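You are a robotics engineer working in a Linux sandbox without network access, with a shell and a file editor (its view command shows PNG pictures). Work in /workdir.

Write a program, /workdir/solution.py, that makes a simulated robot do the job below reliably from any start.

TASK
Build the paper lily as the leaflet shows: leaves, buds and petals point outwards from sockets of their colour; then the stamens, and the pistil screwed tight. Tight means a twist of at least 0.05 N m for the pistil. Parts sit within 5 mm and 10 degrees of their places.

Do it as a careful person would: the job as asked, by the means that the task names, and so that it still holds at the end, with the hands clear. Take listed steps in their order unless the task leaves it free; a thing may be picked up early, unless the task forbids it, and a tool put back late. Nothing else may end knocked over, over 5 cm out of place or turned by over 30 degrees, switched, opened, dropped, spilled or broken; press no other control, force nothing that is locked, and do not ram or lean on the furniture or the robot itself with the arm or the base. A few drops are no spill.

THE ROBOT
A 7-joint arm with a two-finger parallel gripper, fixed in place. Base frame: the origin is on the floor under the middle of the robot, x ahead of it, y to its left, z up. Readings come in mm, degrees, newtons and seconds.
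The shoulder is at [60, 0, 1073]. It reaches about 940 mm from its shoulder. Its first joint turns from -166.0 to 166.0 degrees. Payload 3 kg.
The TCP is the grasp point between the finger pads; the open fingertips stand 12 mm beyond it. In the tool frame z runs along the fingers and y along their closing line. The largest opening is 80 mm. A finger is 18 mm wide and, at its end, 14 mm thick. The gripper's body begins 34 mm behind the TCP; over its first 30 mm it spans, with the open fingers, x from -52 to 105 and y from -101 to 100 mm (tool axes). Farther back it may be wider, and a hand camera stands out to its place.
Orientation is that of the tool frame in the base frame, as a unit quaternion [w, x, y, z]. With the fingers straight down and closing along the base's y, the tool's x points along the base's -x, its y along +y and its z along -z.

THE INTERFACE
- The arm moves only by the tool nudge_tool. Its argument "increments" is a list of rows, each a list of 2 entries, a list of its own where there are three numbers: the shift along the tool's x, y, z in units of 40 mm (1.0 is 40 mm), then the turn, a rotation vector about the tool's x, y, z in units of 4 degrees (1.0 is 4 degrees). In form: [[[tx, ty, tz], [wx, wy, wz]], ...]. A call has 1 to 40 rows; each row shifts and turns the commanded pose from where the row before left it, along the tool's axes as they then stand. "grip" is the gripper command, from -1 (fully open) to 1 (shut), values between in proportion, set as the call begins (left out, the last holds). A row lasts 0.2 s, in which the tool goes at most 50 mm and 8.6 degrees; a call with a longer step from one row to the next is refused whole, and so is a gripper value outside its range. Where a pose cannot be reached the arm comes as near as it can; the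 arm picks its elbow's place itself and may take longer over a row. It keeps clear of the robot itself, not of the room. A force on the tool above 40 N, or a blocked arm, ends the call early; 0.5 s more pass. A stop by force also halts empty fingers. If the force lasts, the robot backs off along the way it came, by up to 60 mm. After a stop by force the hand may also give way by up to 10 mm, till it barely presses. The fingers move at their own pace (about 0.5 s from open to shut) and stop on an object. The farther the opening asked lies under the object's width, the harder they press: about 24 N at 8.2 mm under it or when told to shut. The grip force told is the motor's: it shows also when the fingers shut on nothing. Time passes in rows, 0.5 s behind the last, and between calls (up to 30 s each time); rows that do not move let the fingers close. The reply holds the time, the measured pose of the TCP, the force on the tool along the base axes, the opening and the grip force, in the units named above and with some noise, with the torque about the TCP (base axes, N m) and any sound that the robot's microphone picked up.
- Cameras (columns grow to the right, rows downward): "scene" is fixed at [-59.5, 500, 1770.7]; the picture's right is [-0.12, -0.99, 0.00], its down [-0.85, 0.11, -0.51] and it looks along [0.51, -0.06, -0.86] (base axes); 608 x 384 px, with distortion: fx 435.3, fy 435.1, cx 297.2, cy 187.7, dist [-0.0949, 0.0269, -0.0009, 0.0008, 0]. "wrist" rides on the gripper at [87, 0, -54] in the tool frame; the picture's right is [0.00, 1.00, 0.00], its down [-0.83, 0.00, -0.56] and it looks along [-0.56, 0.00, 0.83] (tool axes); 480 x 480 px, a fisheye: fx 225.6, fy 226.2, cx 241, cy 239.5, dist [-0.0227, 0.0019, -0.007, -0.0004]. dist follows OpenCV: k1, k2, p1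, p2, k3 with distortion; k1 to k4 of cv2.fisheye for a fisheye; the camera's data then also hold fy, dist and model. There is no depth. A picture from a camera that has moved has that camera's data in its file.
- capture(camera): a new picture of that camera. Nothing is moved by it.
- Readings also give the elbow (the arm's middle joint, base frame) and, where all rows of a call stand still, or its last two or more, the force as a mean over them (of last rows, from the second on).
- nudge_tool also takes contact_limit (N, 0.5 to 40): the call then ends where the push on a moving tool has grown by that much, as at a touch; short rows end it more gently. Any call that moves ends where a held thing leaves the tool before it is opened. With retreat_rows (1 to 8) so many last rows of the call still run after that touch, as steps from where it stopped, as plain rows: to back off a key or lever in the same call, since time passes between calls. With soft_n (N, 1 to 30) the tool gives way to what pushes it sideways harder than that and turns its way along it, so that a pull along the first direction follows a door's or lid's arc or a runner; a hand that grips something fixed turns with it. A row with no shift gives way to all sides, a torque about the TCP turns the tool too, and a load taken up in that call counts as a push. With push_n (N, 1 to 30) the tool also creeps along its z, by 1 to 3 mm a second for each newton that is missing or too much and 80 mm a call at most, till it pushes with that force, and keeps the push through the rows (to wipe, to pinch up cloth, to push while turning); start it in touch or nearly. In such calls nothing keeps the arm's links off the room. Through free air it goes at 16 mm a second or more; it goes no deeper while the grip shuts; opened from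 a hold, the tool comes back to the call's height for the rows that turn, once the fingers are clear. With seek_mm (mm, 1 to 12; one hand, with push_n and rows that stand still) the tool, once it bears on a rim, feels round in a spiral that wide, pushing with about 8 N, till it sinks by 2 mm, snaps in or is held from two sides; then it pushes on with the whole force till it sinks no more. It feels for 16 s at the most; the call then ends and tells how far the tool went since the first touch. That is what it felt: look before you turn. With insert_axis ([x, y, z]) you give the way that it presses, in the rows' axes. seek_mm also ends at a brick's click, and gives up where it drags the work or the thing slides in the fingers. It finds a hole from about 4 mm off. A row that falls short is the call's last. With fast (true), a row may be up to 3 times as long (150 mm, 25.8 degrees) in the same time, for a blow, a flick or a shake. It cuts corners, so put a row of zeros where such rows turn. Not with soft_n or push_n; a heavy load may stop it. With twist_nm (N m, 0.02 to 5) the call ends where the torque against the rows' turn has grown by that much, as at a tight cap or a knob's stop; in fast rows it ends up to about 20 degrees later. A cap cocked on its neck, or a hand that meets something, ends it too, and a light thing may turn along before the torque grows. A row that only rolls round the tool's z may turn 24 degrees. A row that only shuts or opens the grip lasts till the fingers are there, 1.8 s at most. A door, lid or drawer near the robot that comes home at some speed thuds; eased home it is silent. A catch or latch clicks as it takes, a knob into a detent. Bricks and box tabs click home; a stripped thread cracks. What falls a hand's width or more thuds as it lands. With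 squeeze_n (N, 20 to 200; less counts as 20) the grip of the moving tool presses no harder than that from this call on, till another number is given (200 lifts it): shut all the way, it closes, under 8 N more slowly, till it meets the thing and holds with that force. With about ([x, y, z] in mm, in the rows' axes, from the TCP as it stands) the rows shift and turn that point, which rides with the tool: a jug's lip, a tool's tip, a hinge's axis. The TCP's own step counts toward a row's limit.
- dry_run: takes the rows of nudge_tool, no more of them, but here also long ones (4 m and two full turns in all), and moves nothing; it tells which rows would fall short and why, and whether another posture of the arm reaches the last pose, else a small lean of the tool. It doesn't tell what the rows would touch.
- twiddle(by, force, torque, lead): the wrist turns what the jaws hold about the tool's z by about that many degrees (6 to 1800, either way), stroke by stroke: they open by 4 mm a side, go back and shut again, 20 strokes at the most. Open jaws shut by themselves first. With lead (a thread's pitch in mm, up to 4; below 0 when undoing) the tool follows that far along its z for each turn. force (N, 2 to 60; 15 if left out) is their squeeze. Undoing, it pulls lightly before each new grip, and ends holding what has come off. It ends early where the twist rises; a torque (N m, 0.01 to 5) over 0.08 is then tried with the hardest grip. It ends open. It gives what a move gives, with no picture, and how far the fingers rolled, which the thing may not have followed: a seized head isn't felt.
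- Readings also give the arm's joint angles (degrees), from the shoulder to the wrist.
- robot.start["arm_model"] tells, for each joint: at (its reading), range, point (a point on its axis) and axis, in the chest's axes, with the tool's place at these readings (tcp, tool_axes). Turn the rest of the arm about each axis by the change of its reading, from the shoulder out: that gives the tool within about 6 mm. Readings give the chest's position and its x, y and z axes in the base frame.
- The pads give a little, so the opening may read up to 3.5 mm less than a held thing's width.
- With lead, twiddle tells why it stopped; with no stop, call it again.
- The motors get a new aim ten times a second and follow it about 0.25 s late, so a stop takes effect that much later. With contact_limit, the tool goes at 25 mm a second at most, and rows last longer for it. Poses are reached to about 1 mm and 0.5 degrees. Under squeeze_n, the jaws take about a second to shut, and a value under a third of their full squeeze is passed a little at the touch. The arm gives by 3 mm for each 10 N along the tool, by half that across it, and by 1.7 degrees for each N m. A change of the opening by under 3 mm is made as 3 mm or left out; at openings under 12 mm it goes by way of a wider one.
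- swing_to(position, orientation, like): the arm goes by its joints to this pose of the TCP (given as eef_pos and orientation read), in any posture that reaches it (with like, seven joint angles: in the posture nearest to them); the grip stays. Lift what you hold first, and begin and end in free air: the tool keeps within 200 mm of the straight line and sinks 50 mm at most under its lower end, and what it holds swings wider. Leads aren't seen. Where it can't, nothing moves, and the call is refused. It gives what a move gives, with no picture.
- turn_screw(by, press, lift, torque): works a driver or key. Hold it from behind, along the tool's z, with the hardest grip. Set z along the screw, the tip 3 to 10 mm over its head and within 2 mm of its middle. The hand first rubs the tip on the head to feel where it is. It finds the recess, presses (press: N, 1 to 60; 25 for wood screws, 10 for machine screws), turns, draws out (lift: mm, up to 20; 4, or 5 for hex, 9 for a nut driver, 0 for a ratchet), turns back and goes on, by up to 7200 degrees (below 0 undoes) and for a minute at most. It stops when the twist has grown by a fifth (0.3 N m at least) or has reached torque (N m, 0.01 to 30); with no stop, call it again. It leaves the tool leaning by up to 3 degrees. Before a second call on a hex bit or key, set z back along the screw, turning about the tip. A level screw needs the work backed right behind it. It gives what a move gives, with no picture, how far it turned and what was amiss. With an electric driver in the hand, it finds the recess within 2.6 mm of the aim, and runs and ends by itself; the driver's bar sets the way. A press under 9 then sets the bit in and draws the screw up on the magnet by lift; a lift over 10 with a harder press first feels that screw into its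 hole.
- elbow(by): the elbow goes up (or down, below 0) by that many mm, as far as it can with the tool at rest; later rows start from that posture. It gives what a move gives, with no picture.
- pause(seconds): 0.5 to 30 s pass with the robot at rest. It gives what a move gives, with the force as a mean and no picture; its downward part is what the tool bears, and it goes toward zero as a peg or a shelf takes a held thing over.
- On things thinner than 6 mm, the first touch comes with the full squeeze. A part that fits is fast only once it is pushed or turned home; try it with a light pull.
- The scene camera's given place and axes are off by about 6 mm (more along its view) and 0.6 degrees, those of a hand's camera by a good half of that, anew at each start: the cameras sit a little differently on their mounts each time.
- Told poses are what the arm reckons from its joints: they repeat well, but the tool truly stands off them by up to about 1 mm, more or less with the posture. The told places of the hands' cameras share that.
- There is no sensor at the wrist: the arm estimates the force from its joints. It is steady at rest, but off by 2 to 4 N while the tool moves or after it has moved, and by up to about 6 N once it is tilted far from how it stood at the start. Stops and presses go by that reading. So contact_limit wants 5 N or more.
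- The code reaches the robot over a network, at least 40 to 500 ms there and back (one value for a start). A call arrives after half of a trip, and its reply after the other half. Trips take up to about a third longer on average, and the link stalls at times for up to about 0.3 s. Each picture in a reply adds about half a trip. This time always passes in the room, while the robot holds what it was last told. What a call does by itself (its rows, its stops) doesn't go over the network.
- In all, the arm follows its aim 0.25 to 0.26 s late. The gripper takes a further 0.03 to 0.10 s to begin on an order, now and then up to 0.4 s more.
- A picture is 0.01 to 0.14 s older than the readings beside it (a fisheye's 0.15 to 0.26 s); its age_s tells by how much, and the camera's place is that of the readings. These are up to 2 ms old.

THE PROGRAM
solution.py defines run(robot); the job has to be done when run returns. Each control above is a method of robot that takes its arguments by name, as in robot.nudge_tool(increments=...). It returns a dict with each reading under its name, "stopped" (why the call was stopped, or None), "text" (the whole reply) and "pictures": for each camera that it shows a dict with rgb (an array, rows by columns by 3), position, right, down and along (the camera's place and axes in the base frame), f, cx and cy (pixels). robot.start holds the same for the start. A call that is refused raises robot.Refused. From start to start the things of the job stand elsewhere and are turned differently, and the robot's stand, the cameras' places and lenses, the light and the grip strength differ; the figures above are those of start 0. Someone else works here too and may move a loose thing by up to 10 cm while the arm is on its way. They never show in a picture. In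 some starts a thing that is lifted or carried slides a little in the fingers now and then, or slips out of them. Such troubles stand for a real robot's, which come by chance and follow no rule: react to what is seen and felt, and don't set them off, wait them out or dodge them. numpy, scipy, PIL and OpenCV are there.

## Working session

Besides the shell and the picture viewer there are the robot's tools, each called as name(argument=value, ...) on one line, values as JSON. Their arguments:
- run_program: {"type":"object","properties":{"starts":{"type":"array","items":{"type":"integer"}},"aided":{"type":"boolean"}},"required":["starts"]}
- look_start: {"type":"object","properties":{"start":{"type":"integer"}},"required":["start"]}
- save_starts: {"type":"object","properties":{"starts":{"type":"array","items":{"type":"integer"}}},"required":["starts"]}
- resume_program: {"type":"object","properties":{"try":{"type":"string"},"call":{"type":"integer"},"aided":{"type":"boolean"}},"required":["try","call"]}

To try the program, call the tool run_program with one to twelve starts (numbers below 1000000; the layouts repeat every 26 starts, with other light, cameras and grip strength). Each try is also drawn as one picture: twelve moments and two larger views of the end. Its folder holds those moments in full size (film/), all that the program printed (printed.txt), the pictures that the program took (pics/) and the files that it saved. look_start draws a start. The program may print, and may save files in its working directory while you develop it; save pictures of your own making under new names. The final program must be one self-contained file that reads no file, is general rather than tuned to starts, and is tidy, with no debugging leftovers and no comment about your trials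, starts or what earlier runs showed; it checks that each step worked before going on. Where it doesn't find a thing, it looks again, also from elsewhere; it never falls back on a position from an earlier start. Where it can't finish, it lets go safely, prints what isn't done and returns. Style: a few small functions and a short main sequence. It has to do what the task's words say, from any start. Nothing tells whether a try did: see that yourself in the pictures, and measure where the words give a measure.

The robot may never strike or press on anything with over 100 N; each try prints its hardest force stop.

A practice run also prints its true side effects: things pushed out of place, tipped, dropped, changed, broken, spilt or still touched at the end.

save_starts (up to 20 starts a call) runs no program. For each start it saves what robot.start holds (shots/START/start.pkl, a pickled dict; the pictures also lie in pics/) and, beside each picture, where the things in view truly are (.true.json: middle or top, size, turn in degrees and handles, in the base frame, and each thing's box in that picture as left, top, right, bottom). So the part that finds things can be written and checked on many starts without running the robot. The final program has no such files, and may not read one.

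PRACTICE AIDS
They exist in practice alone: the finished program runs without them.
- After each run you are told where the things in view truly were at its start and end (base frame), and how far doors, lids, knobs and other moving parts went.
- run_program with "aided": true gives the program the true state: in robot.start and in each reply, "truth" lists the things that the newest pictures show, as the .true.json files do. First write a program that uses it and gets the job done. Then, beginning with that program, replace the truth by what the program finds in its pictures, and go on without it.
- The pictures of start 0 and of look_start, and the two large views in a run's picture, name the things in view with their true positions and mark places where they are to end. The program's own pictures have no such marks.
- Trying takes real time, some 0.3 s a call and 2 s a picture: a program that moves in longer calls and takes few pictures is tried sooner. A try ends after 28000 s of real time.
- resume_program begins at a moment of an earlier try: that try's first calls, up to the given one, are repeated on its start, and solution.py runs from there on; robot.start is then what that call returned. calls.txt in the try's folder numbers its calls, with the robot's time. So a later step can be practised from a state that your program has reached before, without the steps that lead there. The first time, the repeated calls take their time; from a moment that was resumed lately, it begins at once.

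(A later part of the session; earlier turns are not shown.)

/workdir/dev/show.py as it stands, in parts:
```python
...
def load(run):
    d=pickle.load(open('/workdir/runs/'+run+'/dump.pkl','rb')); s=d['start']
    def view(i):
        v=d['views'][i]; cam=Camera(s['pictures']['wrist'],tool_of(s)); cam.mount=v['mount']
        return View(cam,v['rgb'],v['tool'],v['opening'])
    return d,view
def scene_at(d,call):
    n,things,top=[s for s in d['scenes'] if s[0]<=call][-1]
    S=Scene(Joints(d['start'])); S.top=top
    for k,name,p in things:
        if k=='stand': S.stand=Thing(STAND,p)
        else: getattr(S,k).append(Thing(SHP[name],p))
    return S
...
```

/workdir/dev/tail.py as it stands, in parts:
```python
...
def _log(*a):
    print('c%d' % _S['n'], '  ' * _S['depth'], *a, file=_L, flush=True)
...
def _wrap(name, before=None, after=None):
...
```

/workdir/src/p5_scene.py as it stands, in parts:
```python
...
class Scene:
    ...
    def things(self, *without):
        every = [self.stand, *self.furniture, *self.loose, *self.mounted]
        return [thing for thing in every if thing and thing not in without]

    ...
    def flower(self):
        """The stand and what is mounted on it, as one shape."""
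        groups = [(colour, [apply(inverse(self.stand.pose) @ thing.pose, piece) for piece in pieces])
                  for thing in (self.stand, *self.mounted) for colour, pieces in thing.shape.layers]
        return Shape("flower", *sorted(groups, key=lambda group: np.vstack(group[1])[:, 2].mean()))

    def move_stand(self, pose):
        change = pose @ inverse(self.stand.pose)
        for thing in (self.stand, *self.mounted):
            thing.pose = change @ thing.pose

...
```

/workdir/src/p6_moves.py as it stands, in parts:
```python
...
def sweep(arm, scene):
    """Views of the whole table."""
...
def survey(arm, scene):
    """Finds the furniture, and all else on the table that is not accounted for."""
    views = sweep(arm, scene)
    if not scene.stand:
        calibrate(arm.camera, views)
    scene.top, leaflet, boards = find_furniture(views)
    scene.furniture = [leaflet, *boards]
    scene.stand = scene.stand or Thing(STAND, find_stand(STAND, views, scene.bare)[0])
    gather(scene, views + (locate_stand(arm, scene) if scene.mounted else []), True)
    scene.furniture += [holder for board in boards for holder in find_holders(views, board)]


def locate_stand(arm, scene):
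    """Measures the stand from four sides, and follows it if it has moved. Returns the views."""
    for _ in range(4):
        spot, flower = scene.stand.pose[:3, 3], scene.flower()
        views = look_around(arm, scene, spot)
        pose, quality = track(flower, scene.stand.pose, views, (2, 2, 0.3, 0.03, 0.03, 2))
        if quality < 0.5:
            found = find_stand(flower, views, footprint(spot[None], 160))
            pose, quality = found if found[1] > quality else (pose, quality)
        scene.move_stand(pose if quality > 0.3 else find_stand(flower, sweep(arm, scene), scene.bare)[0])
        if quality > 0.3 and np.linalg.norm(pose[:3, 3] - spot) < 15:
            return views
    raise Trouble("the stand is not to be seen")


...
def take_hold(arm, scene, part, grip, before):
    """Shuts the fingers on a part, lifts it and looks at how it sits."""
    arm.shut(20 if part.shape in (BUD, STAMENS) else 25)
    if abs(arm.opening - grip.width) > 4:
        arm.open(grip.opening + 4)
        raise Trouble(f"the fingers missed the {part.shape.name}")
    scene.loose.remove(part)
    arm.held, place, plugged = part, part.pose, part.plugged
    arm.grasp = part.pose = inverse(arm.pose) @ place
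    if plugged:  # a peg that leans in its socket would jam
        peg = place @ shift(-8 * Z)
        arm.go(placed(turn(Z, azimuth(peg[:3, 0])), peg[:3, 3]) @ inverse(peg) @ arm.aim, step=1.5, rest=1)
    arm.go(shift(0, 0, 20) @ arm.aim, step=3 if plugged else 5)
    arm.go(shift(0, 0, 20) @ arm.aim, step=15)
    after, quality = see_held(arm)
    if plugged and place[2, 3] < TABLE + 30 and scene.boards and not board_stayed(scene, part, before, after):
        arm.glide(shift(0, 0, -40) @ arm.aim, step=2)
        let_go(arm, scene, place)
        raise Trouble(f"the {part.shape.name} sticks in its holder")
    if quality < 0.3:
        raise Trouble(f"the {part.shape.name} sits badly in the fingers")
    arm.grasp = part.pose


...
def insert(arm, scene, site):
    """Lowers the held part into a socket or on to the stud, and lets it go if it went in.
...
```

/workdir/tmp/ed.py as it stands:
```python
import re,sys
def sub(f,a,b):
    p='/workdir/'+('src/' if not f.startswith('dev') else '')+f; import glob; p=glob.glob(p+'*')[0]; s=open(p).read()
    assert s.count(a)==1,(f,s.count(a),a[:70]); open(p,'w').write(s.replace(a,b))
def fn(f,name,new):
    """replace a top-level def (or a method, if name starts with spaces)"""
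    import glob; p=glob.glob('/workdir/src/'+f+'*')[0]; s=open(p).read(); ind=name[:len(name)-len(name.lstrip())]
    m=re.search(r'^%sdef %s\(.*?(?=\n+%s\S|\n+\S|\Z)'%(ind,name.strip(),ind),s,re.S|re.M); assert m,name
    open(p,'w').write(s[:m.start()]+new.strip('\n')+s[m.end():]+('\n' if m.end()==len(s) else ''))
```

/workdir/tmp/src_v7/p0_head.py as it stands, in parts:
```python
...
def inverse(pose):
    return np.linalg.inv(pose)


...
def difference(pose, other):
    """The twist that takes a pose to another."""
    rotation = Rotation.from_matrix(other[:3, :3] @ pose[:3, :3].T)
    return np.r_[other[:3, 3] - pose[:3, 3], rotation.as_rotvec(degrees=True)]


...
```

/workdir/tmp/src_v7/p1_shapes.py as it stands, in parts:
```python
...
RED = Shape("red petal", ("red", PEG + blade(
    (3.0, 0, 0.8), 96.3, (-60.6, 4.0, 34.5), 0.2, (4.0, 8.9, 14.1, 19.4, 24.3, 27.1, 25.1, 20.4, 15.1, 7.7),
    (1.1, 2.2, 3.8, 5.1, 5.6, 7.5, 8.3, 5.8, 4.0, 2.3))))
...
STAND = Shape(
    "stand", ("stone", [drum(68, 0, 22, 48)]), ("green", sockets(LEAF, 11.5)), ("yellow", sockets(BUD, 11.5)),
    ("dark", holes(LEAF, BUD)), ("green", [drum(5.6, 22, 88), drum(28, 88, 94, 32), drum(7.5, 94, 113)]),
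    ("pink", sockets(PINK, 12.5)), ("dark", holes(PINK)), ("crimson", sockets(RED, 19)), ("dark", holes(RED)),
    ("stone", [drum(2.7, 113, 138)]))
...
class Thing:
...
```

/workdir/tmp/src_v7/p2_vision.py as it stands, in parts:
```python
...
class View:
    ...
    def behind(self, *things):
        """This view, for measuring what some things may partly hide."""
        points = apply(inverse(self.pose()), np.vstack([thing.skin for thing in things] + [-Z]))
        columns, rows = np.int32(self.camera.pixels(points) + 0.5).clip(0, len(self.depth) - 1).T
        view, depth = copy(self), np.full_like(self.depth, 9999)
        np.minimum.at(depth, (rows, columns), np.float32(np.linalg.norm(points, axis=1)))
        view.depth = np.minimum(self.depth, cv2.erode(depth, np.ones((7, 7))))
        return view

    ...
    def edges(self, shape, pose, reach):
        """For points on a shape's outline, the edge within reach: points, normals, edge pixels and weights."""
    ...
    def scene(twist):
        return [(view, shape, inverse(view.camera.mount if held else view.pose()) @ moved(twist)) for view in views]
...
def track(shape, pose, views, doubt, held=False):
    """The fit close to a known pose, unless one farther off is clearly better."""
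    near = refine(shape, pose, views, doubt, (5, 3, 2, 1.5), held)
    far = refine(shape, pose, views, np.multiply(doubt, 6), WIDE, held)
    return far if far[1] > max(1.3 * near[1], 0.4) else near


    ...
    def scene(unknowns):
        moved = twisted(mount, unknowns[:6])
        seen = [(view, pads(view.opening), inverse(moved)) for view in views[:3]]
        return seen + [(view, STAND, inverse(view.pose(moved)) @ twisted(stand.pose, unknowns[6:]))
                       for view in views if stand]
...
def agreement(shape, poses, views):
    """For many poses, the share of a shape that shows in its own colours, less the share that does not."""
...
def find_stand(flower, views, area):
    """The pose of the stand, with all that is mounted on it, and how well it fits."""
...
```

```bash
cd /workdir; cat > tmp/e.py <<'EOF'
from ed import *
sub('p6','find_stand(STAND, views, scene.bare)','find_stand(STAND, views, scene.top & scene.bare)')
sub('p6','''        scene.move_stand(pose if quality > 0.3 else find_stand(flower, sweep(arm, scene), scene.bare)[0])
''','''        if quality < 0.3:
            pose = find_stand(flower, sweep(arm, scene), scene.top & scene.bare)[0]
        scene.move_stand(pose)
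''')
EOF
cd tmp && python3 e.py && cd .. && cat >> dev/tail.py <<'EOF'
_review = Scene.review
def _rv(self, views):
    a = [(agreement(p.shape, p.pose[None], [v.behind(*self.things(p, *self.furniture)) for v in views])[0], p.shape.name[:2]) for p in self.mounted]
    if a and (min(a)[0] < -0.03 or len(a) == 13): _log('REVIEW v', *[v.n for v in views], *['%s%.2f' % (n, x) for x, n in a])
    _review(self, views)
Scene.review = _rv
_wrap('board_stayed', None, lambda r, sc, p, b, a: '%s %s' % (r, np.round(_S['q'], 2)))
EOF
./mk
```

```text
1992 solution.py
```

run_program(starts=[89,90,104,105,106,107,108,109,110,111])

```text
start 89: the program ran to its end; ended at 2250 s after 1280 calls; force stops 0; side effects: none; picture: runs/043_start89/film.png
truly, at the start (base frame, mm): flower stand middle [573.0, 395.0, 809.0], turned -130.0 degrees; paper leaf middle [120.0, 576.0, 749.0], turned 6.0 degrees; paper leaf middle [433.0, 594.0, 745.0], turned 121.0 degrees; paper leaf middle [300.0, 309.0, 745.0], turned -78.0 degrees; paper bud middle [932.0, 46.0, 747.0], turned -168.0 degrees; paper bud middle [766.0, -118.0, 747.0], turned 168.0 degrees; pink petal middle [416.0, 428.0, 745.0], turned -111.0 degrees; pink petal middle [187.0, 731.0, 745.0], turned 171.0 degrees; pink petal middle [347.0, 711.0, 745.0], turned -65.0 degrees; red petal middle [462.0, 262.0, 746.0], turned 20.0 degrees; red petal middle [811.0, 282.0, 746.0], turned 75.0 degrees; red petal middle [581.0, 7.0, 746.0], turned 112.0 degrees; stamen ring middle [673.0, 139.0, 775.0], turned 102.0 degrees; pistil middle [629.0, 85.0, 783.0], turned -135.0 degrees; peg board middle [672.0, 106.0, 750.0], turned -45.0 degrees
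truly, at the end (base frame, mm): flower stand middle [571.0, 394.0, 809.0], turned -131.0 degrees; paper leaf middle [648.0, 328.0, 780.0], turned -41.0 degrees; paper leaf middle [477.0, 360.0, 780.0], turned -161.0 degrees; paper leaf middle [590.0, 493.0, 780.0], turned 79.0 degrees; paper bud middle [655.0, 423.0, 786.0], turned 19.0 degrees; paper bud middle [555.0, 307.0, 786.0], turned -101.0 degrees; pink petal middle [508.0, 372.0, 852.0], turned -161.0 degrees; pink petal middle [584.0, 460.0, 852.0], turned 79.0 degrees; pink petal middle [622.0, 350.0, 852.0], turned -41.0 degrees; red petal middle [524.0, 435.0, 865.0], turned 139.0 degrees; red petal middle [560.0, 333.0, 865.0], turned -101.0 degrees; red petal middle [631.0, 415.0, 865.0], turned 19.0 degrees; stamen ring middle [571.0, 394.0, 879.0], turned -135.0 degrees; pistil middle [571.0, 394.0, 902.0], turned 142.0 degrees; leaflet middle [633.0, 668.0, 873.0], turned -49.0 degrees; peg board middle [247.0, 530.0, 750.0], turned -45.0 degrees
mounted 13 calls 1280 cpu 267 troubles 7 ['c683 the stand is not where it was', 'c828 the stand is not where it was', 'c830 the red petal slipped out of the fingers', 'c844 it found no way there; nothing moved']

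start 90: the program ran to its end; ended at 3183 s after 1703 calls; force stops 0; side effects: none; picture: runs/043_start90/film.png
truly, at the start (base frame, mm): flower stand middle [446.0, 331.0, 809.0], turned 153.0 degrees; paper leaf middle [93.0, 607.0, 749.0], turned 25.0 degrees; paper leaf middle [258.0, 332.0, 745.0], turned -121.0 degrees; paper leaf middle [225.0, 454.0, 749.0], turned 168.0 degrees; paper bud middle [586.0, -42.0, 750.0], turned -32.0 degrees; paper bud middle [454.0, 32.0, 738.0], turned 101.0 degrees; pink petal middle [235.0, 782.0, 745.0], turned 157.0 degrees; pink petal middle [116.0, 403.0, 745.0], turned -35.0 degrees; pink petal middle [358.0, 576.0, 745.0], turned 77.0 degrees; red petal middle [686.0, 292.0, 746.0], turned 52.0 degrees; red petal middle [379.0, 192.0, 746.0], turned -99.0 degrees; red petal middle [794.0, 217.0, 746.0], turned -61.0 degrees; stamen ring middle [641.0, 10.0, 775.0], turned -78.0 degrees; pistil middle [559.0, 85.0, 783.0], turned -135.0 degrees; peg board middle [177.0, 530.0, 750.0], turned -45.0 degrees
truly, at the end (base frame, mm): flower stand middle [446.0, 331.0, 809.0], turned 154.0 degrees; paper leaf middle [401.0, 241.0, 780.0], turned -116.0 degrees; paper leaf middle [547.0, 337.0, 780.0], turned 4.0 degrees; paper leaf middle [391.0, 415.0, 780.0], turned 124.0 degrees; paper bud middle [358.0, 325.0, 786.0], turned -176.0 degrees; paper bud middle [495.0, 257.0, 786.0], turned -56.0 degrees; pink petal middle [416.0, 271.0, 852.0], turned -116.0 degrees; pink petal middle [409.0, 387.0, 852.0], turned 124.0 degrees; pink petal middle [513.0, 335.0, 852.0], turned 4.0 degrees; red petal middle [384.0, 327.0, 865.0], turned -176.0 degrees; red petal middle [481.0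, 279.0, 865.0], turned -56.0 degrees; red petal middle [474.0, 387.0, 865.0], turned 64.0 degrees; stamen ring middle [446.0, 331.0, 879.0], turned -39.0 degrees; pistil middle [446.0, 331.0, 902.0], turned 160.0 degrees; leaflet middle [573.0, 614.0, 873.0], turned -42.0 degrees; peg board middle [175.0, 530.0, 750.0], turned -44.0 degrees
mounted 13 calls 1703 cpu 286 troubles 10 ['c531 it found no way there; nothing moved', 'c532 it found no way there; nothing moved', 'c922 the pink petal sticks in its holder', 'c964 the pink petal sticks in its holder']

start 104: the program ran to its end; ended at 2487 s after 1429 calls; force stops 0; side effects: none; picture: runs/043_start104/film.png
truly, at the start (base frame, mm): flower stand middle [544.0, 403.0, 809.0], turned -45.0 degrees; paper leaf middle [432.0, 698.0, 745.0], turned 75.0 degrees; paper leaf middle [263.0, 546.0, 767.0], turned 45.0 degrees; paper leaf middle [364.0, 376.0, 745.0], turned -79.0 degrees; paper bud middle [645.0, 468.0, 747.0], turned 41.0 degrees; paper bud middle [895.0, -3.0, 747.0], turned 176.0 degrees; pink petal middle [262.0, 421.0, 749.0], turned 47.0 degrees; pink petal middle [347.0, 767.0, 745.0], turned -159.0 degrees; pink petal middle [476.0, 578.0, 745.0], turned 139.0 degrees; red petal middle [726.0, 250.0, 751.0], turned -110.0 degrees; red petal middle [908.0, 274.0, 746.0], turned 2.0 degrees; red petal middle [826.0, 136.0, 751.0], turned 98.0 degrees; stamen ring middle [489.0, 275.0, 766.0], turned 25.0 degrees; pistil middle [663.0, 140.0, 783.0], turned -138.0 degrees; peg board middle [283.0, 566.0, 750.0], turned -45.0 degrees
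truly, at the end (base frame, mm): flower stand middle [545.0, 403.0, 809.0], turned -45.0 degrees; paper leaf middle [447.0, 428.0, 780.0], turned 165.0 degrees; paper leaf middle [571.0, 305.0, 780.0], turned -75.0 degrees; paper leaf middle [615.0, 474.0, 780.0], turned 45.0 degrees; paper bud middle [630.0, 380.0, 786.0], turned -15.0 degrees; paper bud middle [521.0, 488.0, 786.0], turned 105.0 degrees; pink petal middle [480.0, 419.0, 852.0], turned 165.0 degrees; pink petal middle [562.0, 338.0, 852.0], turned -75.0 degrees; pink petal middle [592.0, 450.0, 852.0], turned 45.0 degrees; red petal middle [528.0, 463.0, 865.0], turned 105.0 degrees; red petal middle [500.0, 358.0, 865.0], turned -135.0 degrees; red petal middle [605.0, 387.0, 865.0], turned -15.0 degrees; stamen ring middle [545.0, 402.0, 879.0], turned 8.0 degrees; pistil middle [545.0, 403.0, 902.0], turned 171.0 degrees; leaflet middle [770.0, 608.0, 873.0], turned -44.0 degrees; peg board middle [282.0, 565.0, 750.0], turned -45.0 degrees
mounted 13 calls 1429 cpu 261 troubles 7 ['c405 the bud slipped out of the fingers', 'c481 the bud slipped out of the fingers', 'c523 the bud is not where it was', 'c767 the pink petal slipped out of the fingers']

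start 105: the simulator could not run this start; take another

start 106: the program ran to its end; ended at 3106 s after 1541 calls; force stops 0; side effects: none; picture: runs/043_start106/film.png
truly, at the start (base frame, mm): flower stand middle [629.0, 290.0, 809.0], turned 41.0 degrees; paper leaf middle [188.0, 647.0, 745.0], turned 19.0 degrees; paper leaf middle [477.0, 357.0, 745.0], turned 58.0 degrees; paper leaf middle [320.0, 560.0, 749.0], turned -101.0 degrees; paper bud middle [587.0, -89.0, 738.0], turned 50.0 degrees; paper bud middle [734.0, -134.0, 747.0], turned 124.0 degrees; pink petal middle [370.0, 728.0, 745.0], turned -163.0 degrees; pink petal middle [484.0, 496.0, 745.0], turned 79.0 degrees; pink petal middle [334.0, 277.0, 745.0], turned 64.0 degrees; red petal middle [529.0, 77.0, 746.0], turned -104.0 degrees; red petal middle [890.0, 150.0, 746.0], turned 165.0 degrees; red petal middle [818.0, 19.0, 756.0], turned 163.0 degrees; stamen ring middle [441.0, 237.0, 766.0], turned 53.0 degrees; pistil middle [629.0, 14.0, 783.0], turned -135.0 degrees; peg board middle [247.0, 460.0, 750.0], turned -45.0 degrees; leaflet middle [746.0, 489.0, 873.0], turned -43.0 degrees
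truly, at the end (base frame, mm): flower stand middle [545.0, 295.0, 809.0], turned 44.0 degrees; paper leaf middle [518.0, 198.0, 780.0], turned -106.0 degrees; paper leaf middle [475.0, 367.0, 780.0], turned 134.0 degrees; paper leaf middle [643.0, 320.0, 780.0], turned 14.0 degrees; paper bud middle [569.0, 380.0, 786.0], turned 74.0 degrees; paper bud middle [459.0, 273.0, 786.0], turned -166.0 degrees; pink petal middle [527.0, 230.0, 852.0], turned -106.0 degrees; pink petal middle [610.0, 311.0, 852.0], turned 14.0 degrees; pink petal middle [498.0, 343.0, 852.0], turned 134.0 degrees; red petal middle [562.0, 355.0, 865.0], turned 74.0 degrees; red petal middle [589.0, 250.0, 865.0], turned -46.0 degrees; red petal middle [484.0, 279.0, 865.0], turned -166.0 degrees; stamen ring middle [545.0, 295.0, 879.0], turned 38.0 degrees; pistil middle [545.0, 295.0, 902.0], turned 125.0 degrees; leaflet middle [746.0, 489.0, 873.0], turned -43.0 degrees; peg board middle [247.0, 460.0, 750.0], turned -45.0 degrees
mounted 13 calls 1541 cpu 262 troubles 7 ['c175 the leaf slipped out of the fingers', 'c309 the leaf slipped out of the fingers', 'c428 it found no way there; nothing moved', 'c429 it found no way there; nothing moved']

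start 107: the simulator could not run this start; take another

start 108: the simulator could not run this start; take another

start 109: the program did not end by itself; ended at 1321 s after 726 calls; force stops 0; side effects: none; picture: runs/043_start109/film.png
truly, at the start (base frame, mm): flower stand middle [542.0, 289.0, 809.0], turned -114.0 degrees; paper leaf middle [305.0, 261.0, 745.0], turned -49.0 degrees; paper leaf middle [416.0, 184.0, 745.0], turned -137.0 degrees; paper leaf middle [130.0, 596.0, 745.0], turned 17.0 degrees; paper bud middle [489.0, 72.0, 747.0], turned -82.0 degrees; paper bud middle [859.0, -21.0, 747.0], turned 90.0 degrees; pink petal middle [320.0, 687.0, 745.0], turned -169.0 degrees; pink petal middle [442.0, 405.0, 745.0], turned 23.0 degrees; pink petal middle [124.0, 417.0, 752.0], turned 81.0 degrees; red petal middle [469.0, 92.0, 746.0], turned -104.0 degrees; red petal middle [768.0, -148.0, 746.0], turned 174.0 degrees; red petal middle [660.0, 184.0, 746.0], turned -34.0 degrees; stamen ring middle [726.0, 8.0, 775.0], turned 92.0 degrees; pistil middle [629.0, 14.0, 783.0], turned -135.0 degrees; peg board middle [672.0, 35.0, 750.0], turned -45.0 degrees
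truly, at the end (base frame, mm): flower stand middle [542.0, 289.0, 809.0], turned -114.0 degrees; paper leaf middle [532.0, 389.0, 780.0], turned 96.0 degrees; paper leaf middle [634.0, 249.0, 780.0], turned -24.0 degrees; paper leaf middle [461.0, 230.0, 780.0], turned -144.0 degrees; paper bud middle [520.0, 447.0, 754.0], turned -134.0 degrees; paper bud middle [859.0, -21.0, 747.0], turned 90.0 degrees; pink petal middle [320.0, 687.0, 745.0], turned -169.0 degrees; pink petal middle [451.0, 385.0, 745.0], turned 10.0 degrees; pink petal middle [124.0, 417.0, 752.0], turned 81.0 degrees; red petal middle [140.0, 703.0, 746.0], turned 116.0 degrees; red petal middle [768.0, -148.0, 746.0], turned 174.0 degrees; red petal middle [450.0, 547.0, 746.0], turned 52.0 degrees; stamen ring middle [726.0, 8.0, 775.0], turned 92.0 degrees; pistil middle [43.0, 549.0, 774.0], turned -60.0 degrees; peg board middle [247.0, 460.0, 750.0], turned -45.0 degrees; peg board middle [672.0, 35.0, 750.0], turned -45.0 degrees

start 110: the simulator could not run this start; take another

start 111: the program ran to its end; ended at 2874 s after 1589 calls; force stops 0; side effects: none; picture: runs/043_start111/film.png
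truly, at the start (base frame, mm): flower stand middle [695.0, 352.0, 809.0], turned 135.0 degrees; paper leaf middle [299.0, 787.0, 745.0], turned 45.0 degrees; paper leaf middle [560.0, 402.0, 745.0], turned 8.0 degrees; paper leaf middle [535.0, 644.0, 745.0], turned 32.0 degrees; paper bud middle [806.0, -22.0, 750.0], turned -49.0 degrees; paper bud middle [625.0, 29.0, 747.0], turned -174.0 degrees; pink petal middle [235.0, 440.0, 745.0], turned 139.0 degrees; pink petal middle [407.0, 342.0, 745.0], turned 128.0 degrees; pink petal middle [471.0, 698.0, 745.0], turned 63.0 degrees; red petal middle [572.0, 247.0, 746.0], turned -77.0 degrees; red petal middle [820.0, 184.0, 773.0], turned 45.0 degrees; red petal middle [946.0, 29.0, 746.0], turned 40.0 degrees; stamen ring middle [699.0, -32.0, 766.0], turned -43.0 degrees; pistil middle [700.0, 85.0, 783.0], turned -135.0 degrees; peg board middle [318.0, 530.0, 750.0], turned -45.0 degrees
truly, at the end (base frame, mm): flower stand middle [676.0, 340.0, 809.0], turned 135.0 degrees; paper leaf middle [650.0, 438.0, 780.0], turned 105.0 degrees; paper leaf middle [604.0, 269.0, 780.0], turned -135.0 degrees; paper leaf middle [773.0, 314.0, 780.0], turned -15.0 degrees; paper bud middle [590.0, 363.0, 786.0], turned 165.0 degrees; paper bud middle [699.0, 255.0, 786.0], turned -75.0 degrees; pink petal middle [628.0, 293.0, 852.0], turned -135.0 degrees; pink petal middle [659.0, 405.0, 852.0], turned 105.0 degrees; pink petal middle [741.0, 323.0, 852.0], turned -15.0 degrees; red petal middle [692.0, 280.0, 865.0], turned -75.0 degrees; red petal middle [615.0, 356.0, 865.0], turned 165.0 degrees; red petal middle [720.0, 385.0, 865.0], turned 45.0 degrees; stamen ring middle [676.0, 340.0, 879.0], turned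 128.0 degrees; pistil middle [676.0, 340.0, 902.0], turned 109.0 degrees; leaflet middle [879.0, 494.0, 873.0], turned -53.0 degrees; peg board middle [319.0, 531.0, 750.0], turned -44.0 degrees
mounted 13 calls 1589 cpu 312 troubles 5 ['c91 the fingers missed the red petal', 'c131 the red petal is not where it was', 'c293 the leaf is not where it was', 'c366 the leaf slipped out of the fingers']
```

```bash
cd /workdir; free -m; df -h /workdir | tail -1; ls runs | grep 043; ls runs/043_start109 runs/043_start105 2>&1 | head -30; tail -5 runs/043_start109/printed.txt; tail -4 runs/043_start109/calls.txt | cut -c1-300; tail -12 runs/043_start109/log.txt | cut -c1-170
```

```text
               total        used        free      shared  buff/cache   available
Mem:            3984         382        3504          13         358        3602
Swap:              0           0           0
/dev/vda        252G   21G   61G  26% /
043_start104
043_start105
043_start106
043_start107
043_start108
043_start109
043_start110
043_start111
043_start89
043_start90
runs/043_start105:
log.txt
pics
printed.txt
solution.py

runs/043_start109:
calls.txt
film
film.png
log.txt
pics
printed.txt
solution.py
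723 1317.3 s capture
724 1319.8 s nudge_tool
725 1320.7 s nudge_tool
726 1320.9 s capture
c691        f147 pick pistil v 152 q 0.87 d -0.1 -0.1 0.7 0.2 0.2 0.4
c691        f148 pick pistil v 150 151 152 q 0.84 d -0.1 -0.0 0.7 0.1 0.2 2.0
c695          nudge_tool {'squeeze_n': 25} op 15.0 g23 F 0.1 -0.7 0.0 
c699          f149 fit_held pistil v 153 q 0.93 (0.93 0.94) d 0.1 -0.1 0.2 -0.2 0.4 -0.3
c699        take_hold -> held-plan -0.3 0.1 -0.3 -0.2 0.0 0.1
c699        stroke -> op15 x50 about x0 -60 r-46l2i at 39.7 42.1 -13.8 st615 exp 564.5 467.9 748.2 -167.5 -22.7 151.0
c706        lay table2(44.0 550.1 740.0 109.3 0.0 0.0)
c710          f150 fit_held pistil v 154 q 0.89 (0.89 0.94) d 2.8 0.1 1.3 -0.1 2.0 -0.5
c714          let_go off 0.3 0.5 1.4 0.1 -0.2 -0.2
c716  advance === bud m3 cpu117
c723      f151 find_again bud v 155 156 q 0.02 (0.02 0.28) d -0.1 -0.1 -0.4 0.7 -0.9 2.5
c723      f152 search bud v 155 156 q -1.19 d 9.8 -65.4 -29.7 53.2 33.7 105.9
```

```bash
cd /workdir; for s in 105 107 108 110; do echo "== $s"; cat runs/043_start$s/printed.txt | tail -3; wc -l runs/043_start$s/log.txt; tail -3 runs/043_start$s/log.txt | cut -c1-150; ls -la --time-style=full-iso runs/043_start$s/log.txt runs/043_start$s/solution.py | cut -c25-; done; ls -la --time-style=full-iso runs/043_start109/ | cut -c25-; dmesg 2>/dev/null | tail -5; ls runs/043_start109/pics | wc -l
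```

```text
== 105
411 runs/043_start105/log.txt
c991      f219 search pink petal v 197 198 199 200 q 0.18 d 68.0 -51.6 -3.1 -40.5 -157.9 9.1
c991      seek 
c1003        gather 
 28810 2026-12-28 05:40:49.544450001 +0000 runs/043_start105/log.txt
 98940 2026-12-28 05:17:08.921681327 +0000 runs/043_start105/solution.py
== 107
585 runs/043_start107/log.txt
c1317      f325 search pink petal v 276 277 q 0.63 d -30.5 32.3 -9.6 20.2 45.9 -42.8
c1323      f326 follow flower v 278 279 q 0.64 (0.64 0.64) d 0.1 0.1 0.0 -0.0 -0.0 -0.1
c1323      f327 find_again pink petal v 276 277 278 279 q 0.74 (0.14 0.74) d 5.2 -5.5 4.0 31.5 33.4 0.0
 42421 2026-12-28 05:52:21.660475298 +0000 runs/043_start107/log.txt
 98940 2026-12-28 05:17:08.484251003 +0000 runs/043_start107/solution.py
== 108
599 runs/043_start108/log.txt
c1390    lay table1(99.6 525.8 753.9 51.6 24.0 0.0)
c1394      f327 fit_held red petal v 283 q 0.44 (0.44 0.45) d -0.2 -0.0 -0.3 0.1 -0.3 -0.1
c1398      let_go off -0.1 0.6 -0.3 0.1 -0.3 0.3
 43573 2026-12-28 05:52:09.660474859 +0000 runs/043_start108/log.txt
 98940 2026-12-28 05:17:19.208843973 +0000 runs/043_start108/solution.py
== 110
546 runs/043_start110/log.txt
c1195        nudge_tool {'contact_limit': 6} op 15.2 g24 F 0.1 -1.5 1.1 stopped in row 3: the force on the tool changed by as much as was asked; the c
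c1195        let_go off 0.4 -0.4 3.1 -0.0 -0.2 -0.1
c1197  advance === pistil m12 cpu208
 39159 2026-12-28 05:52:19.156475206 +0000 runs/043_start110/log.txt
 98940 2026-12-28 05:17:09.010154081 +0000 runs/043_start110/solution.py

nt    4096 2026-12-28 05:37:32.364442795 +0000 .
nt    4096 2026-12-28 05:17:29.852398844 +0000 ..
nt   16248 1970-01-01 00:00:00.000000000 +0000 calls.txt
nt    4096 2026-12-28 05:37:32.304442792 +0000 film
nt 1513756 1970-01-01 00:00:00.000000000 +0000 film.png
nt   20699 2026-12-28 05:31:02.740428554 +0000 log.txt
nt   12288 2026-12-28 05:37:14.724442150 +0000 pics
nt       0 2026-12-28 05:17:29.124996262 +0000 printed.txt
nt   98940 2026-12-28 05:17:28.770291334 +0000 solution.py
320
```

```bash
cd /workdir; ls runs/043_start109/pics | head -3; W=100 ./sm 043_start109 440 730 | head -60
```

```text
000_scene.json
000_scene.png
000_wrist.json
c445 held-plan 0.8 0 1.3 0 5.4 0.1
c445 lay table2(96 561 753 73 27 0)
c446 TROUBLE the bud slipped out of the fingers
c460 bud m3 cpu95
c485 TROUBLE the bud is not where it was
c499 bud m3 cpu98
c507 @bud 463 426 745 96 0 -81 r600 low 0.4
c507 carry 14 r80l15i stand(556 300 856 35 -0.1 0) gap 0
c519 held-plan -0.4 -0.2 -0.2 -0.2 -0.2 -0.3
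c519 insert stand(556 300 856 35 -0.1 0) gap 0
c523 TROUBLE the bud slipped out of the fingers
c535 swing_over 
c537 swing_to {} op 0 g10 F 0 0.5 -0.3 
c540 bud m3 cpu101
c569 TROUBLE the bud is not where it was
c584 bud m3 cpu105
c591 @bud 583 461 748 -92 -5.0 95 r658 low 2.4
c591 carry none
c591 stroke -> op0 x51 about x0 -90 none
c591 stroke -> op16 x51 about x0 -90 r18l-9o at 65 50 -2.6 st544 exp 583 461 748 177 -5.
c598 @pistil 630 14 748 19 -0.5 0 r570 low 8.6
c612 held-plan -0.9 0.7 0.3 -0.8 -0.2 0
c612 stroke -> op14 x51 about x0 -90 r18l-9o at 64 51 -1.9 st544 exp 583 461 748 177 -5.
c621 lay table2(44 550 740 89 0 0)
c630 let_go off 0.6 0 0.7 -0.1 0 -0.2
c632 bud m3 cpu110
c658 TROUBLE the bud is not where it was
c672 bud m3 cpu113
c680 @bud 564 467 748 -107 -22 151 r647 low 0.9
c680 carry none
c680 stroke -> op0 x50 about x0 -60 none
c680 stroke -> op16 x50 about x0 -60 r-46l2i at 39 42 -13 st615 exp 564 467 748 -167 -
c686 @pistil 43 550 739 91 -0.2 0.1 r550 low -0.3
c699 held-plan -0.3 0.1 -0.3 -0.2 0 0.1
c699 stroke -> op15 x50 about x0 -60 r-46l2i at 39 42 -13 st615 exp 564 467 748 -167 -
c706 lay table2(44 550 740 109 0 0)
c714 let_go off 0.3 0.5 1.4 0.1 -0.2 -0.2
c716 bud m3 cpu117
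```

```bash
cd /workdir; for s in 89 90 104 105 106 107 108 110 111; do echo "== $s"; grep -E "TROUBLE|REVIEW|board_stayed -> False" runs/043_start$s/log.txt | sed 's/  */ /g; s/TROUBLE //; s/the //g; s/ petal//; s/ out of fingers//' | cut -c1-130 | grep -v "found no way" | tr '\n' ';'; echo; done
```

```text
== 89
c683 stand is not where it was;c828 stand is not where it was;c830 red slipped;c874 red is not where it was;c912 stand is not where it was;c1006 stand is not where it was;c1279 REVIEW v 271 272 273 274 le0.22 le0.27 le0.17 bu0.10 bu0.20 pi0.50 pi0.39 pi0.49 re0.42 re0.45 re0.31 st0.27 pi0.15;
== 90
c919 board_stayed -> False [0.9 0.65];c922 pink sticks in its holder;c961 board_stayed -> False [0.93 0.73];c964 pink sticks in its holder;c998 board_stayed -> False [0.95 0.56];c1001 pink sticks in its holder;c1025 pink lies where hand cannot get at it;c1093 holder is not where it was;c1127 fingers missed red;c1375 stand is not where it was;c1511 stand is not where it was;c1702 REVIEW v 347 348 349 350 le0.10 le0.09 le0.17 bu0.12 bu0.15 pi0.42 pi0.41 pi0.54 re0.37 re0.33 re0.32 st0.18 pi0.08;
== 104
c405 bud slipped;c481 bud slipped;c523 bud is not where it was;c767 pink slipped;c822 pink is not where it was;c935 board_stayed -> False [0.61 0.38];c938 pink sticks in its holder;c1077 stand is not where it was;c1428 REVIEW v 298 299 300 301 le0.13 le0.19 le0.23 bu0.12 bu0.11 pi0.43 pi0.50 pi0.57 re0.39 re0.42 re0.31 st0.23 pi0.13;
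== 105
c93 leaf slipped;c335 leaf is not where it was;c414 leaf is not under fingers;c509 pistil slipped;c724 bud sits badly in fingers;
== 106
c175 leaf slipped;c309 leaf slipped;c996 red slipped;c1037 red is not where it was;c1267 stand is not where it was;c1540 REVIEW v 320 321 322 323 le0.16 le0.15 le0.13 bu0.22 bu0.12 pi0.49 pi0.49 pi0.45 re0.37 re0.32 re0.34 st0.24 pi0.09;
== 107
c456 fingers meet something on way to bud;c727 pink is not where it was;c861 pink slipped;c1099 board_stayed -> False [0.66 0.42];c1102 red sticks in its holder;c1136 board_stayed -> False [0.75 0.58];c1139 red sticks in its holder;c1180 board_stayed -> False [0.69 0.43];c1183 red sticks in its holder;c1252 red lies where hand cannot get at it;c1310 REVIEW v 274 275 le0.00 le0.35 le0.34 bu0.16 bu0.13 pi-0.16 pi0.69 pi0.69 re0.65 re0.55;
== 108
c492 fingers meet something on way to bud;c520 fingers meet something on way to bud;c550 fingers meet something on way to bud;c597 fingers meet something on way to bud;c624 fingers meet something on way to bud;c656 fingers meet something on way to bud;c1084 pink slipped;c1389 stand is not where it was;
== 110
c712 stand is not where it was;c911 stand is not where it was;c963 stand is not where it was;c1053 stand is not where it was;
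== 111
c91 fingers missed red;c131 red is not where it was;c293 leaf is not where it was;c366 leaf slipped;c1371 red slipped;c1588 REVIEW v 332 333 334 335 le0.08 le0.21 le0.11 bu0.13 bu0.14 pi0.38 pi0.24 pi0.55 re0.44 re0.39 re0.19 st0.22 pi0.11;
```

```bash
cd /workdir; for s in 89 90 104 106 108 110; do grep -B2 "TROUBLE the stand is not where" runs/043_start$s/log.txt | grep -v TROUBLE | grep -v '^--' | sed 's/  */ /g' | cut -c1-100 | paste - - | sed "s/^/$s /; s/ d [-0-9. ]*\t/ | /"; done; for r in runs/04[012]_*; do grep -c "TROUBLE the stand is not where" $r/log.txt; done | tr '\n' ' '; ls runs/043_start109/pics | sed -n '4,8p'
```

```text
89 c683 f185 fit_held red petal v 145 q 0.45 (0.45 0.47) | c683 f186 locate_seat flower v 145 q 0.25 (0.25 0.25) d 0.1 0.5 0.0 -0.0 0.0 0.1
89 c828 f222 fit_held red petal v 177 q 0.44 (0.44 0.47) | c828 f223 locate_seat flower v 177 q 0.22 (0.22 0.21) d 0.2 0.3 0.0 -0.0 -0.0 0.0
89 c912 f238 fit_held red petal v 198 q 0.46 (0.46 0.48) | c912 f239 locate_seat flower v 198 q 0.24 (0.24 0.25) d 0.1 0.5 0.0 -0.0 -0.0 -0.0
89 c1006 f260 fit_held red petal v 218 q 0.45 (0.45 0.49) | c1006 f261 locate_seat flower v 218 q 0.21 (0.21 0.21) d 0.1 0.2 0.0 0.0 -0.0 0.1
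90 c1375 f337 fit_held red petal v 279 q 0.43 (0.43 0.47) | c1375 f338 locate_seat flower v 279 q 0.21 (0.21 0.22) d -0.1 -0.5 0.1 0.0 0.0 -0.0
90 c1511 f370 fit_held red petal v 309 q 0.38 (0.38 0.39) | c1511 f371 locate_seat flower v 309 q 0.27 (0.27 0.27) d 0.4 -0.6 0.0 -0.0 0.0 -0.1
104 c1077 f262 fit_held red petal v 228 q 0.52 (0.39 0.52) | c1077 f263 locate_seat flower v 228 q 0.25 (0.25 0.30) d -0.4 -0.3 0.1 -0.0 0.0 -0.0
106 c1267 f323 fit_held red petal v 266 q 0.33 (0.33 0.34) | c1267 f324 locate_seat flower v 266 q 0.09 (0.09 0.10) d -0.2 -0.2 -0.0 0.0 -0.0 0.0
108 c1389 f325 fit_held red petal v 282 q 0.41 (0.41 0.42) | c1389 f326 locate_seat flower v 282 q 0.11 (0.11 0.12) d -0.5 0.1 0.0 0.0 -0.0 -0.2
110 c712 f184 fit_held red petal v 148 q 0.42 (0.42 0.41) | c712 f185 locate_seat flower v 148 q 0.13 (0.13 0.14) d 0.4 0.3 -0.0 -0.0 0.0 0.1
110 c911 f238 fit_held red petal v 190 q 0.38 (0.38 0.38) | c911 f239 locate_seat flower v 190 q 0.20 (0.20 0.20) d -0.5 -0.3 -0.0 0.0 -0.0 -0.1
110 c963 f246 fit_held red petal v 200 q 0.42 (0.42 0.43) | c963 f247 locate_seat flower v 200 q 0.24 (0.24 0.25) d -0.4 0.1 0.0 0.0 -0.0 -0.1
110 c1053 f266 fit_held red petal v 218 q 0.39 (0.39 0.33) | c1053 f267 locate_seat flower v 218 q 0.18 (0.18 0.18) d -0.4 -0.2 0.0 0.0 -0.0 -0.1
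0 0 0 0 0 0 0 0 0 0 0 0 0 0 0 0 0 0 0 0 2 000_wrist.png
005_wrist.json
005_wrist.png
009_wrist.json
009_wrist.png
```

```bash
cd /workdir; S=330 P=10 C=3 ./py dev/show.py 043_start106 f323 f324 v266; cp tmp/a.png tmp/b.png;  S=330 P=10 C=3 ./py dev/show.py 043_start89 f185 f186 v145; python3 -c "
import cv2,numpy as np
cv2.imwrite('tmp/a.png',np.vstack([cv2.imread('tmp/b.png'),cv2.imread('tmp/a.png')]))"; for r in 041_start53 041_start80 041_start82; do grep -E "(locate_seat|insert) flower" runs/$r/log.txt | awk '{for(i=1;i<=NF;i++) if($i=="q") printf "%s ", $(i+1)}'; echo; done;  for r in 043_start111 043_start104; do grep -E "(locate_seat|insert) flower" runs/$r/log.txt | awk '{for(i=1;i<=NF;i++) if($i=="q") printf "%s ", $(i+1)}'; echo; done
```

```text
0.62 0.61 0.64 0.65 0.70 0.70 0.62 0.70 0.68 0.62 0.70 0.69 0.80 0.76 0.74 0.76 0.70 0.74 0.72 0.75 0.70 0.73 0.69 0.68 0.72 0.69 0.70 0.73 
0.61 0.61 0.63 0.63 0.66 0.68 0.69 0.68 0.68 0.73 0.70 0.65 0.65 0.66 0.66 0.78 0.78 0.78 0.79 0.78 0.76 0.75 0.25 0.71 0.72 0.50 0.68 0.69 0.75 0.76 
```

View /workdir/tmp/a.png

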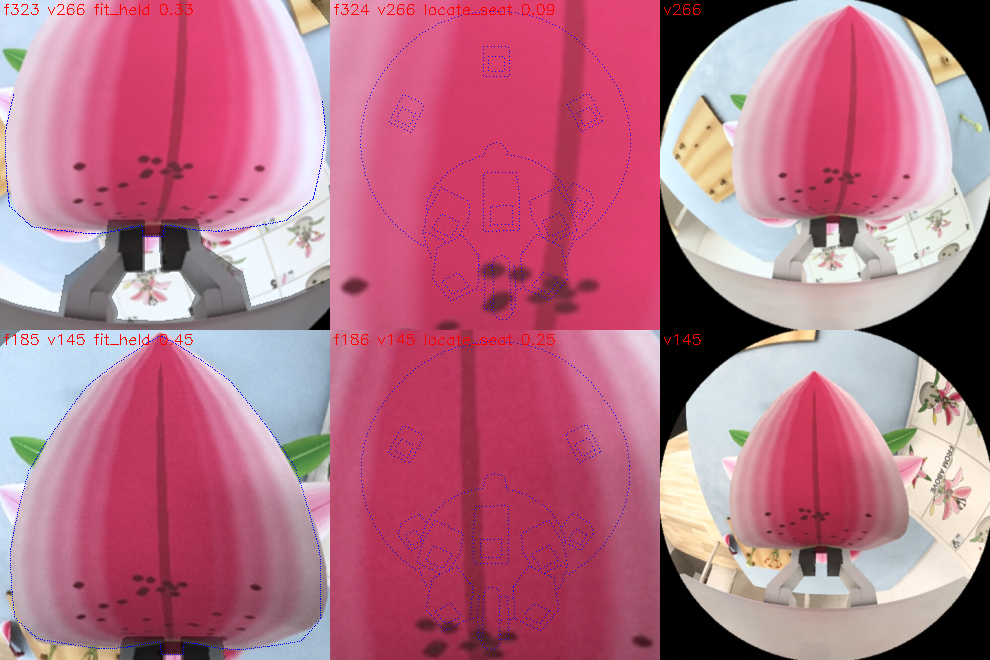

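```bash
cd /workdir; cat > tmp/e.py <<'EOF'
from ed import *
sub('p2','''        view.depth = np.minimum(self.depth, cv2.erode(depth, np.ones((7, 7))))
''','''        near = cv2.morphologyEx(np.where(depth < 70, depth, 9999), cv2.MORPH_OPEN, np.ones((21, 21)))  # without gaps
        view.depth = np.minimum(self.depth, cv2.erode(np.minimum(depth, near), np.ones((7, 7))))
''')
EOF
cd tmp && python3 e.py; cd ..; cat > tmp/t1.py <<'EOF'
import sys; sys.path.insert(0,'dev')
from show import *
for run,fs in (('043_start89',(186,223,239,261)),('043_start90',(338,371)),('043_start104',(263,)),('043_start106',(324,))):
    d,view=load(run)
    for f in fs:
        _,p0,p,vs,q,who=d['fits'][f]; S=scene_at(d,d['views'][vs[0]]['call']); V=view(vs[0]).behind(Thing(RED,d['fits'][f-1][2]))
        fl=S.flower(); p,q2=track(fl,p0,[V],(1,1,.2,.02,.02,1)); n=len(V.edges(fl,inverse(V.pose())@p,2)[0])
        print(run,f,'%.2f -> %.2f n%d'%(q,q2,n),difference(p0,p).round(1))
EOF
./py tmp/t1.py; ./lg 043_start90 905 925 | cut -c1-120; ./lg 043_start104 920 940 | cut -c1-120
```

```text
043_start89 186 0.25 -> 0.84 n200 [ 0.1  0.6  0.  -0.   0.   0.1]
043_start89 223 0.22 -> 0.75 n226 [ 0.4  0.4  0.  -0.  -0.   0.1]
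043_start89 239 0.24 -> 0.80 n227 [ 0.1  0.7  0.1 -0.  -0.   0. ]
043_start89 261 0.21 -> 0.74 n228 [ 0.2  0.3  0.1  0.  -0.   0.1]
043_start90 338 0.21 -> 0.84 n185 [-0.1 -0.7  0.2 -0.  -0.  -0. ]
043_start90 371 0.27 -> 0.81 n247 [ 0.4 -0.7  0.  -0.   0.  -0.1]
043_start104 263 0.25 -> 0.80 n158 [-0.8 -0.1  0.3 -0.   0.   0. ]
043_start106 324 0.09 -> 0.46 n208 [-0.3 -0.4 -0.1  0.  -0.   0.1]
c909 f226 pick pink petal v 178 q 0.81 d -0.3 -0.1 0.8 0.9 0.4 0.0
c909 f227 pick pink petal v 176 177 178 q 0.84 d -0.2 -0.1 0.7 0.6 0.0 0.1
c914 sq25 op 7.8 g28 F 0.6 0.0 0.5 
c919 f228 fit_held pink petal v 179 q 0.69 (0.69 0.71) d 0.0 -0.0 -0.4 -0.1 0.2 -0.2
c919 f229 board_stayed board v 178 q 0.90 d -1.0 -1.7 -0.0 0.0 0.0 0.0
c919 f230 board_stayed board v 179 q 0.65 d -1.9 -2.1 -0.0 -0.0 0.0 0.2
c919 board_stayed -> False [0.9 0.65]
c920 let_go off -0.1 -0.3 -0.0 -0.2 -3.9 -0.1
c922 TROUBLE the pink petal sticks in its holder
c922 free_hand 
c921 swing_to {} op 21.7 g0 F 0.4 0.8 0.3 
c925 f221 pick pink petal v 197 q 0.79 d -0.0 0.2 0.6 0.6 -0.6 -0.1
c925 f222 pick pink petal v 195 196 197 q 0.85 d -0.0 0.1 0.5 0.1 -0.4 -0.1
c930 sq25 op 8.0 g26 F 0.7 -0.3 0.4 
c935 f223 fit_held pink petal v 198 q 0.68 (0.68 0.68) d -0.3 0.1 -0.2 0.1 0.6 0.2
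c935 f224 board_stayed board v 197 q 0.61 d -1.1 1.2 -0.0 0.0 0.0 0.1
c935 f225 board_stayed board v 198 q 0.38 d -0.9 1.0 -0.0 0.0 0.0 -0.0
c935 board_stayed -> False [0.61 0.38]
c936 let_go off -0.8 -0.2 0.4 0.0 -4.8 -0.3
c938 TROUBLE the pink petal sticks in its holder
c938 free_hand 
```

```bash
cd /workdir; S=330 P=10 C=3 ./py dev/show.py 043_start90 f229 f230 f228; cp tmp/a.png tmp/b.png;  S=330 P=10 C=3 ./py dev/show.py 043_start104 f224 f225 f223; python3 -c "
import cv2,numpy as np
cv2.imwrite('tmp/a.png',np.vstack([cv2.imread('tmp/b.png'),cv2.imread('tmp/a.png')]))"
```

```text
(no output)
```

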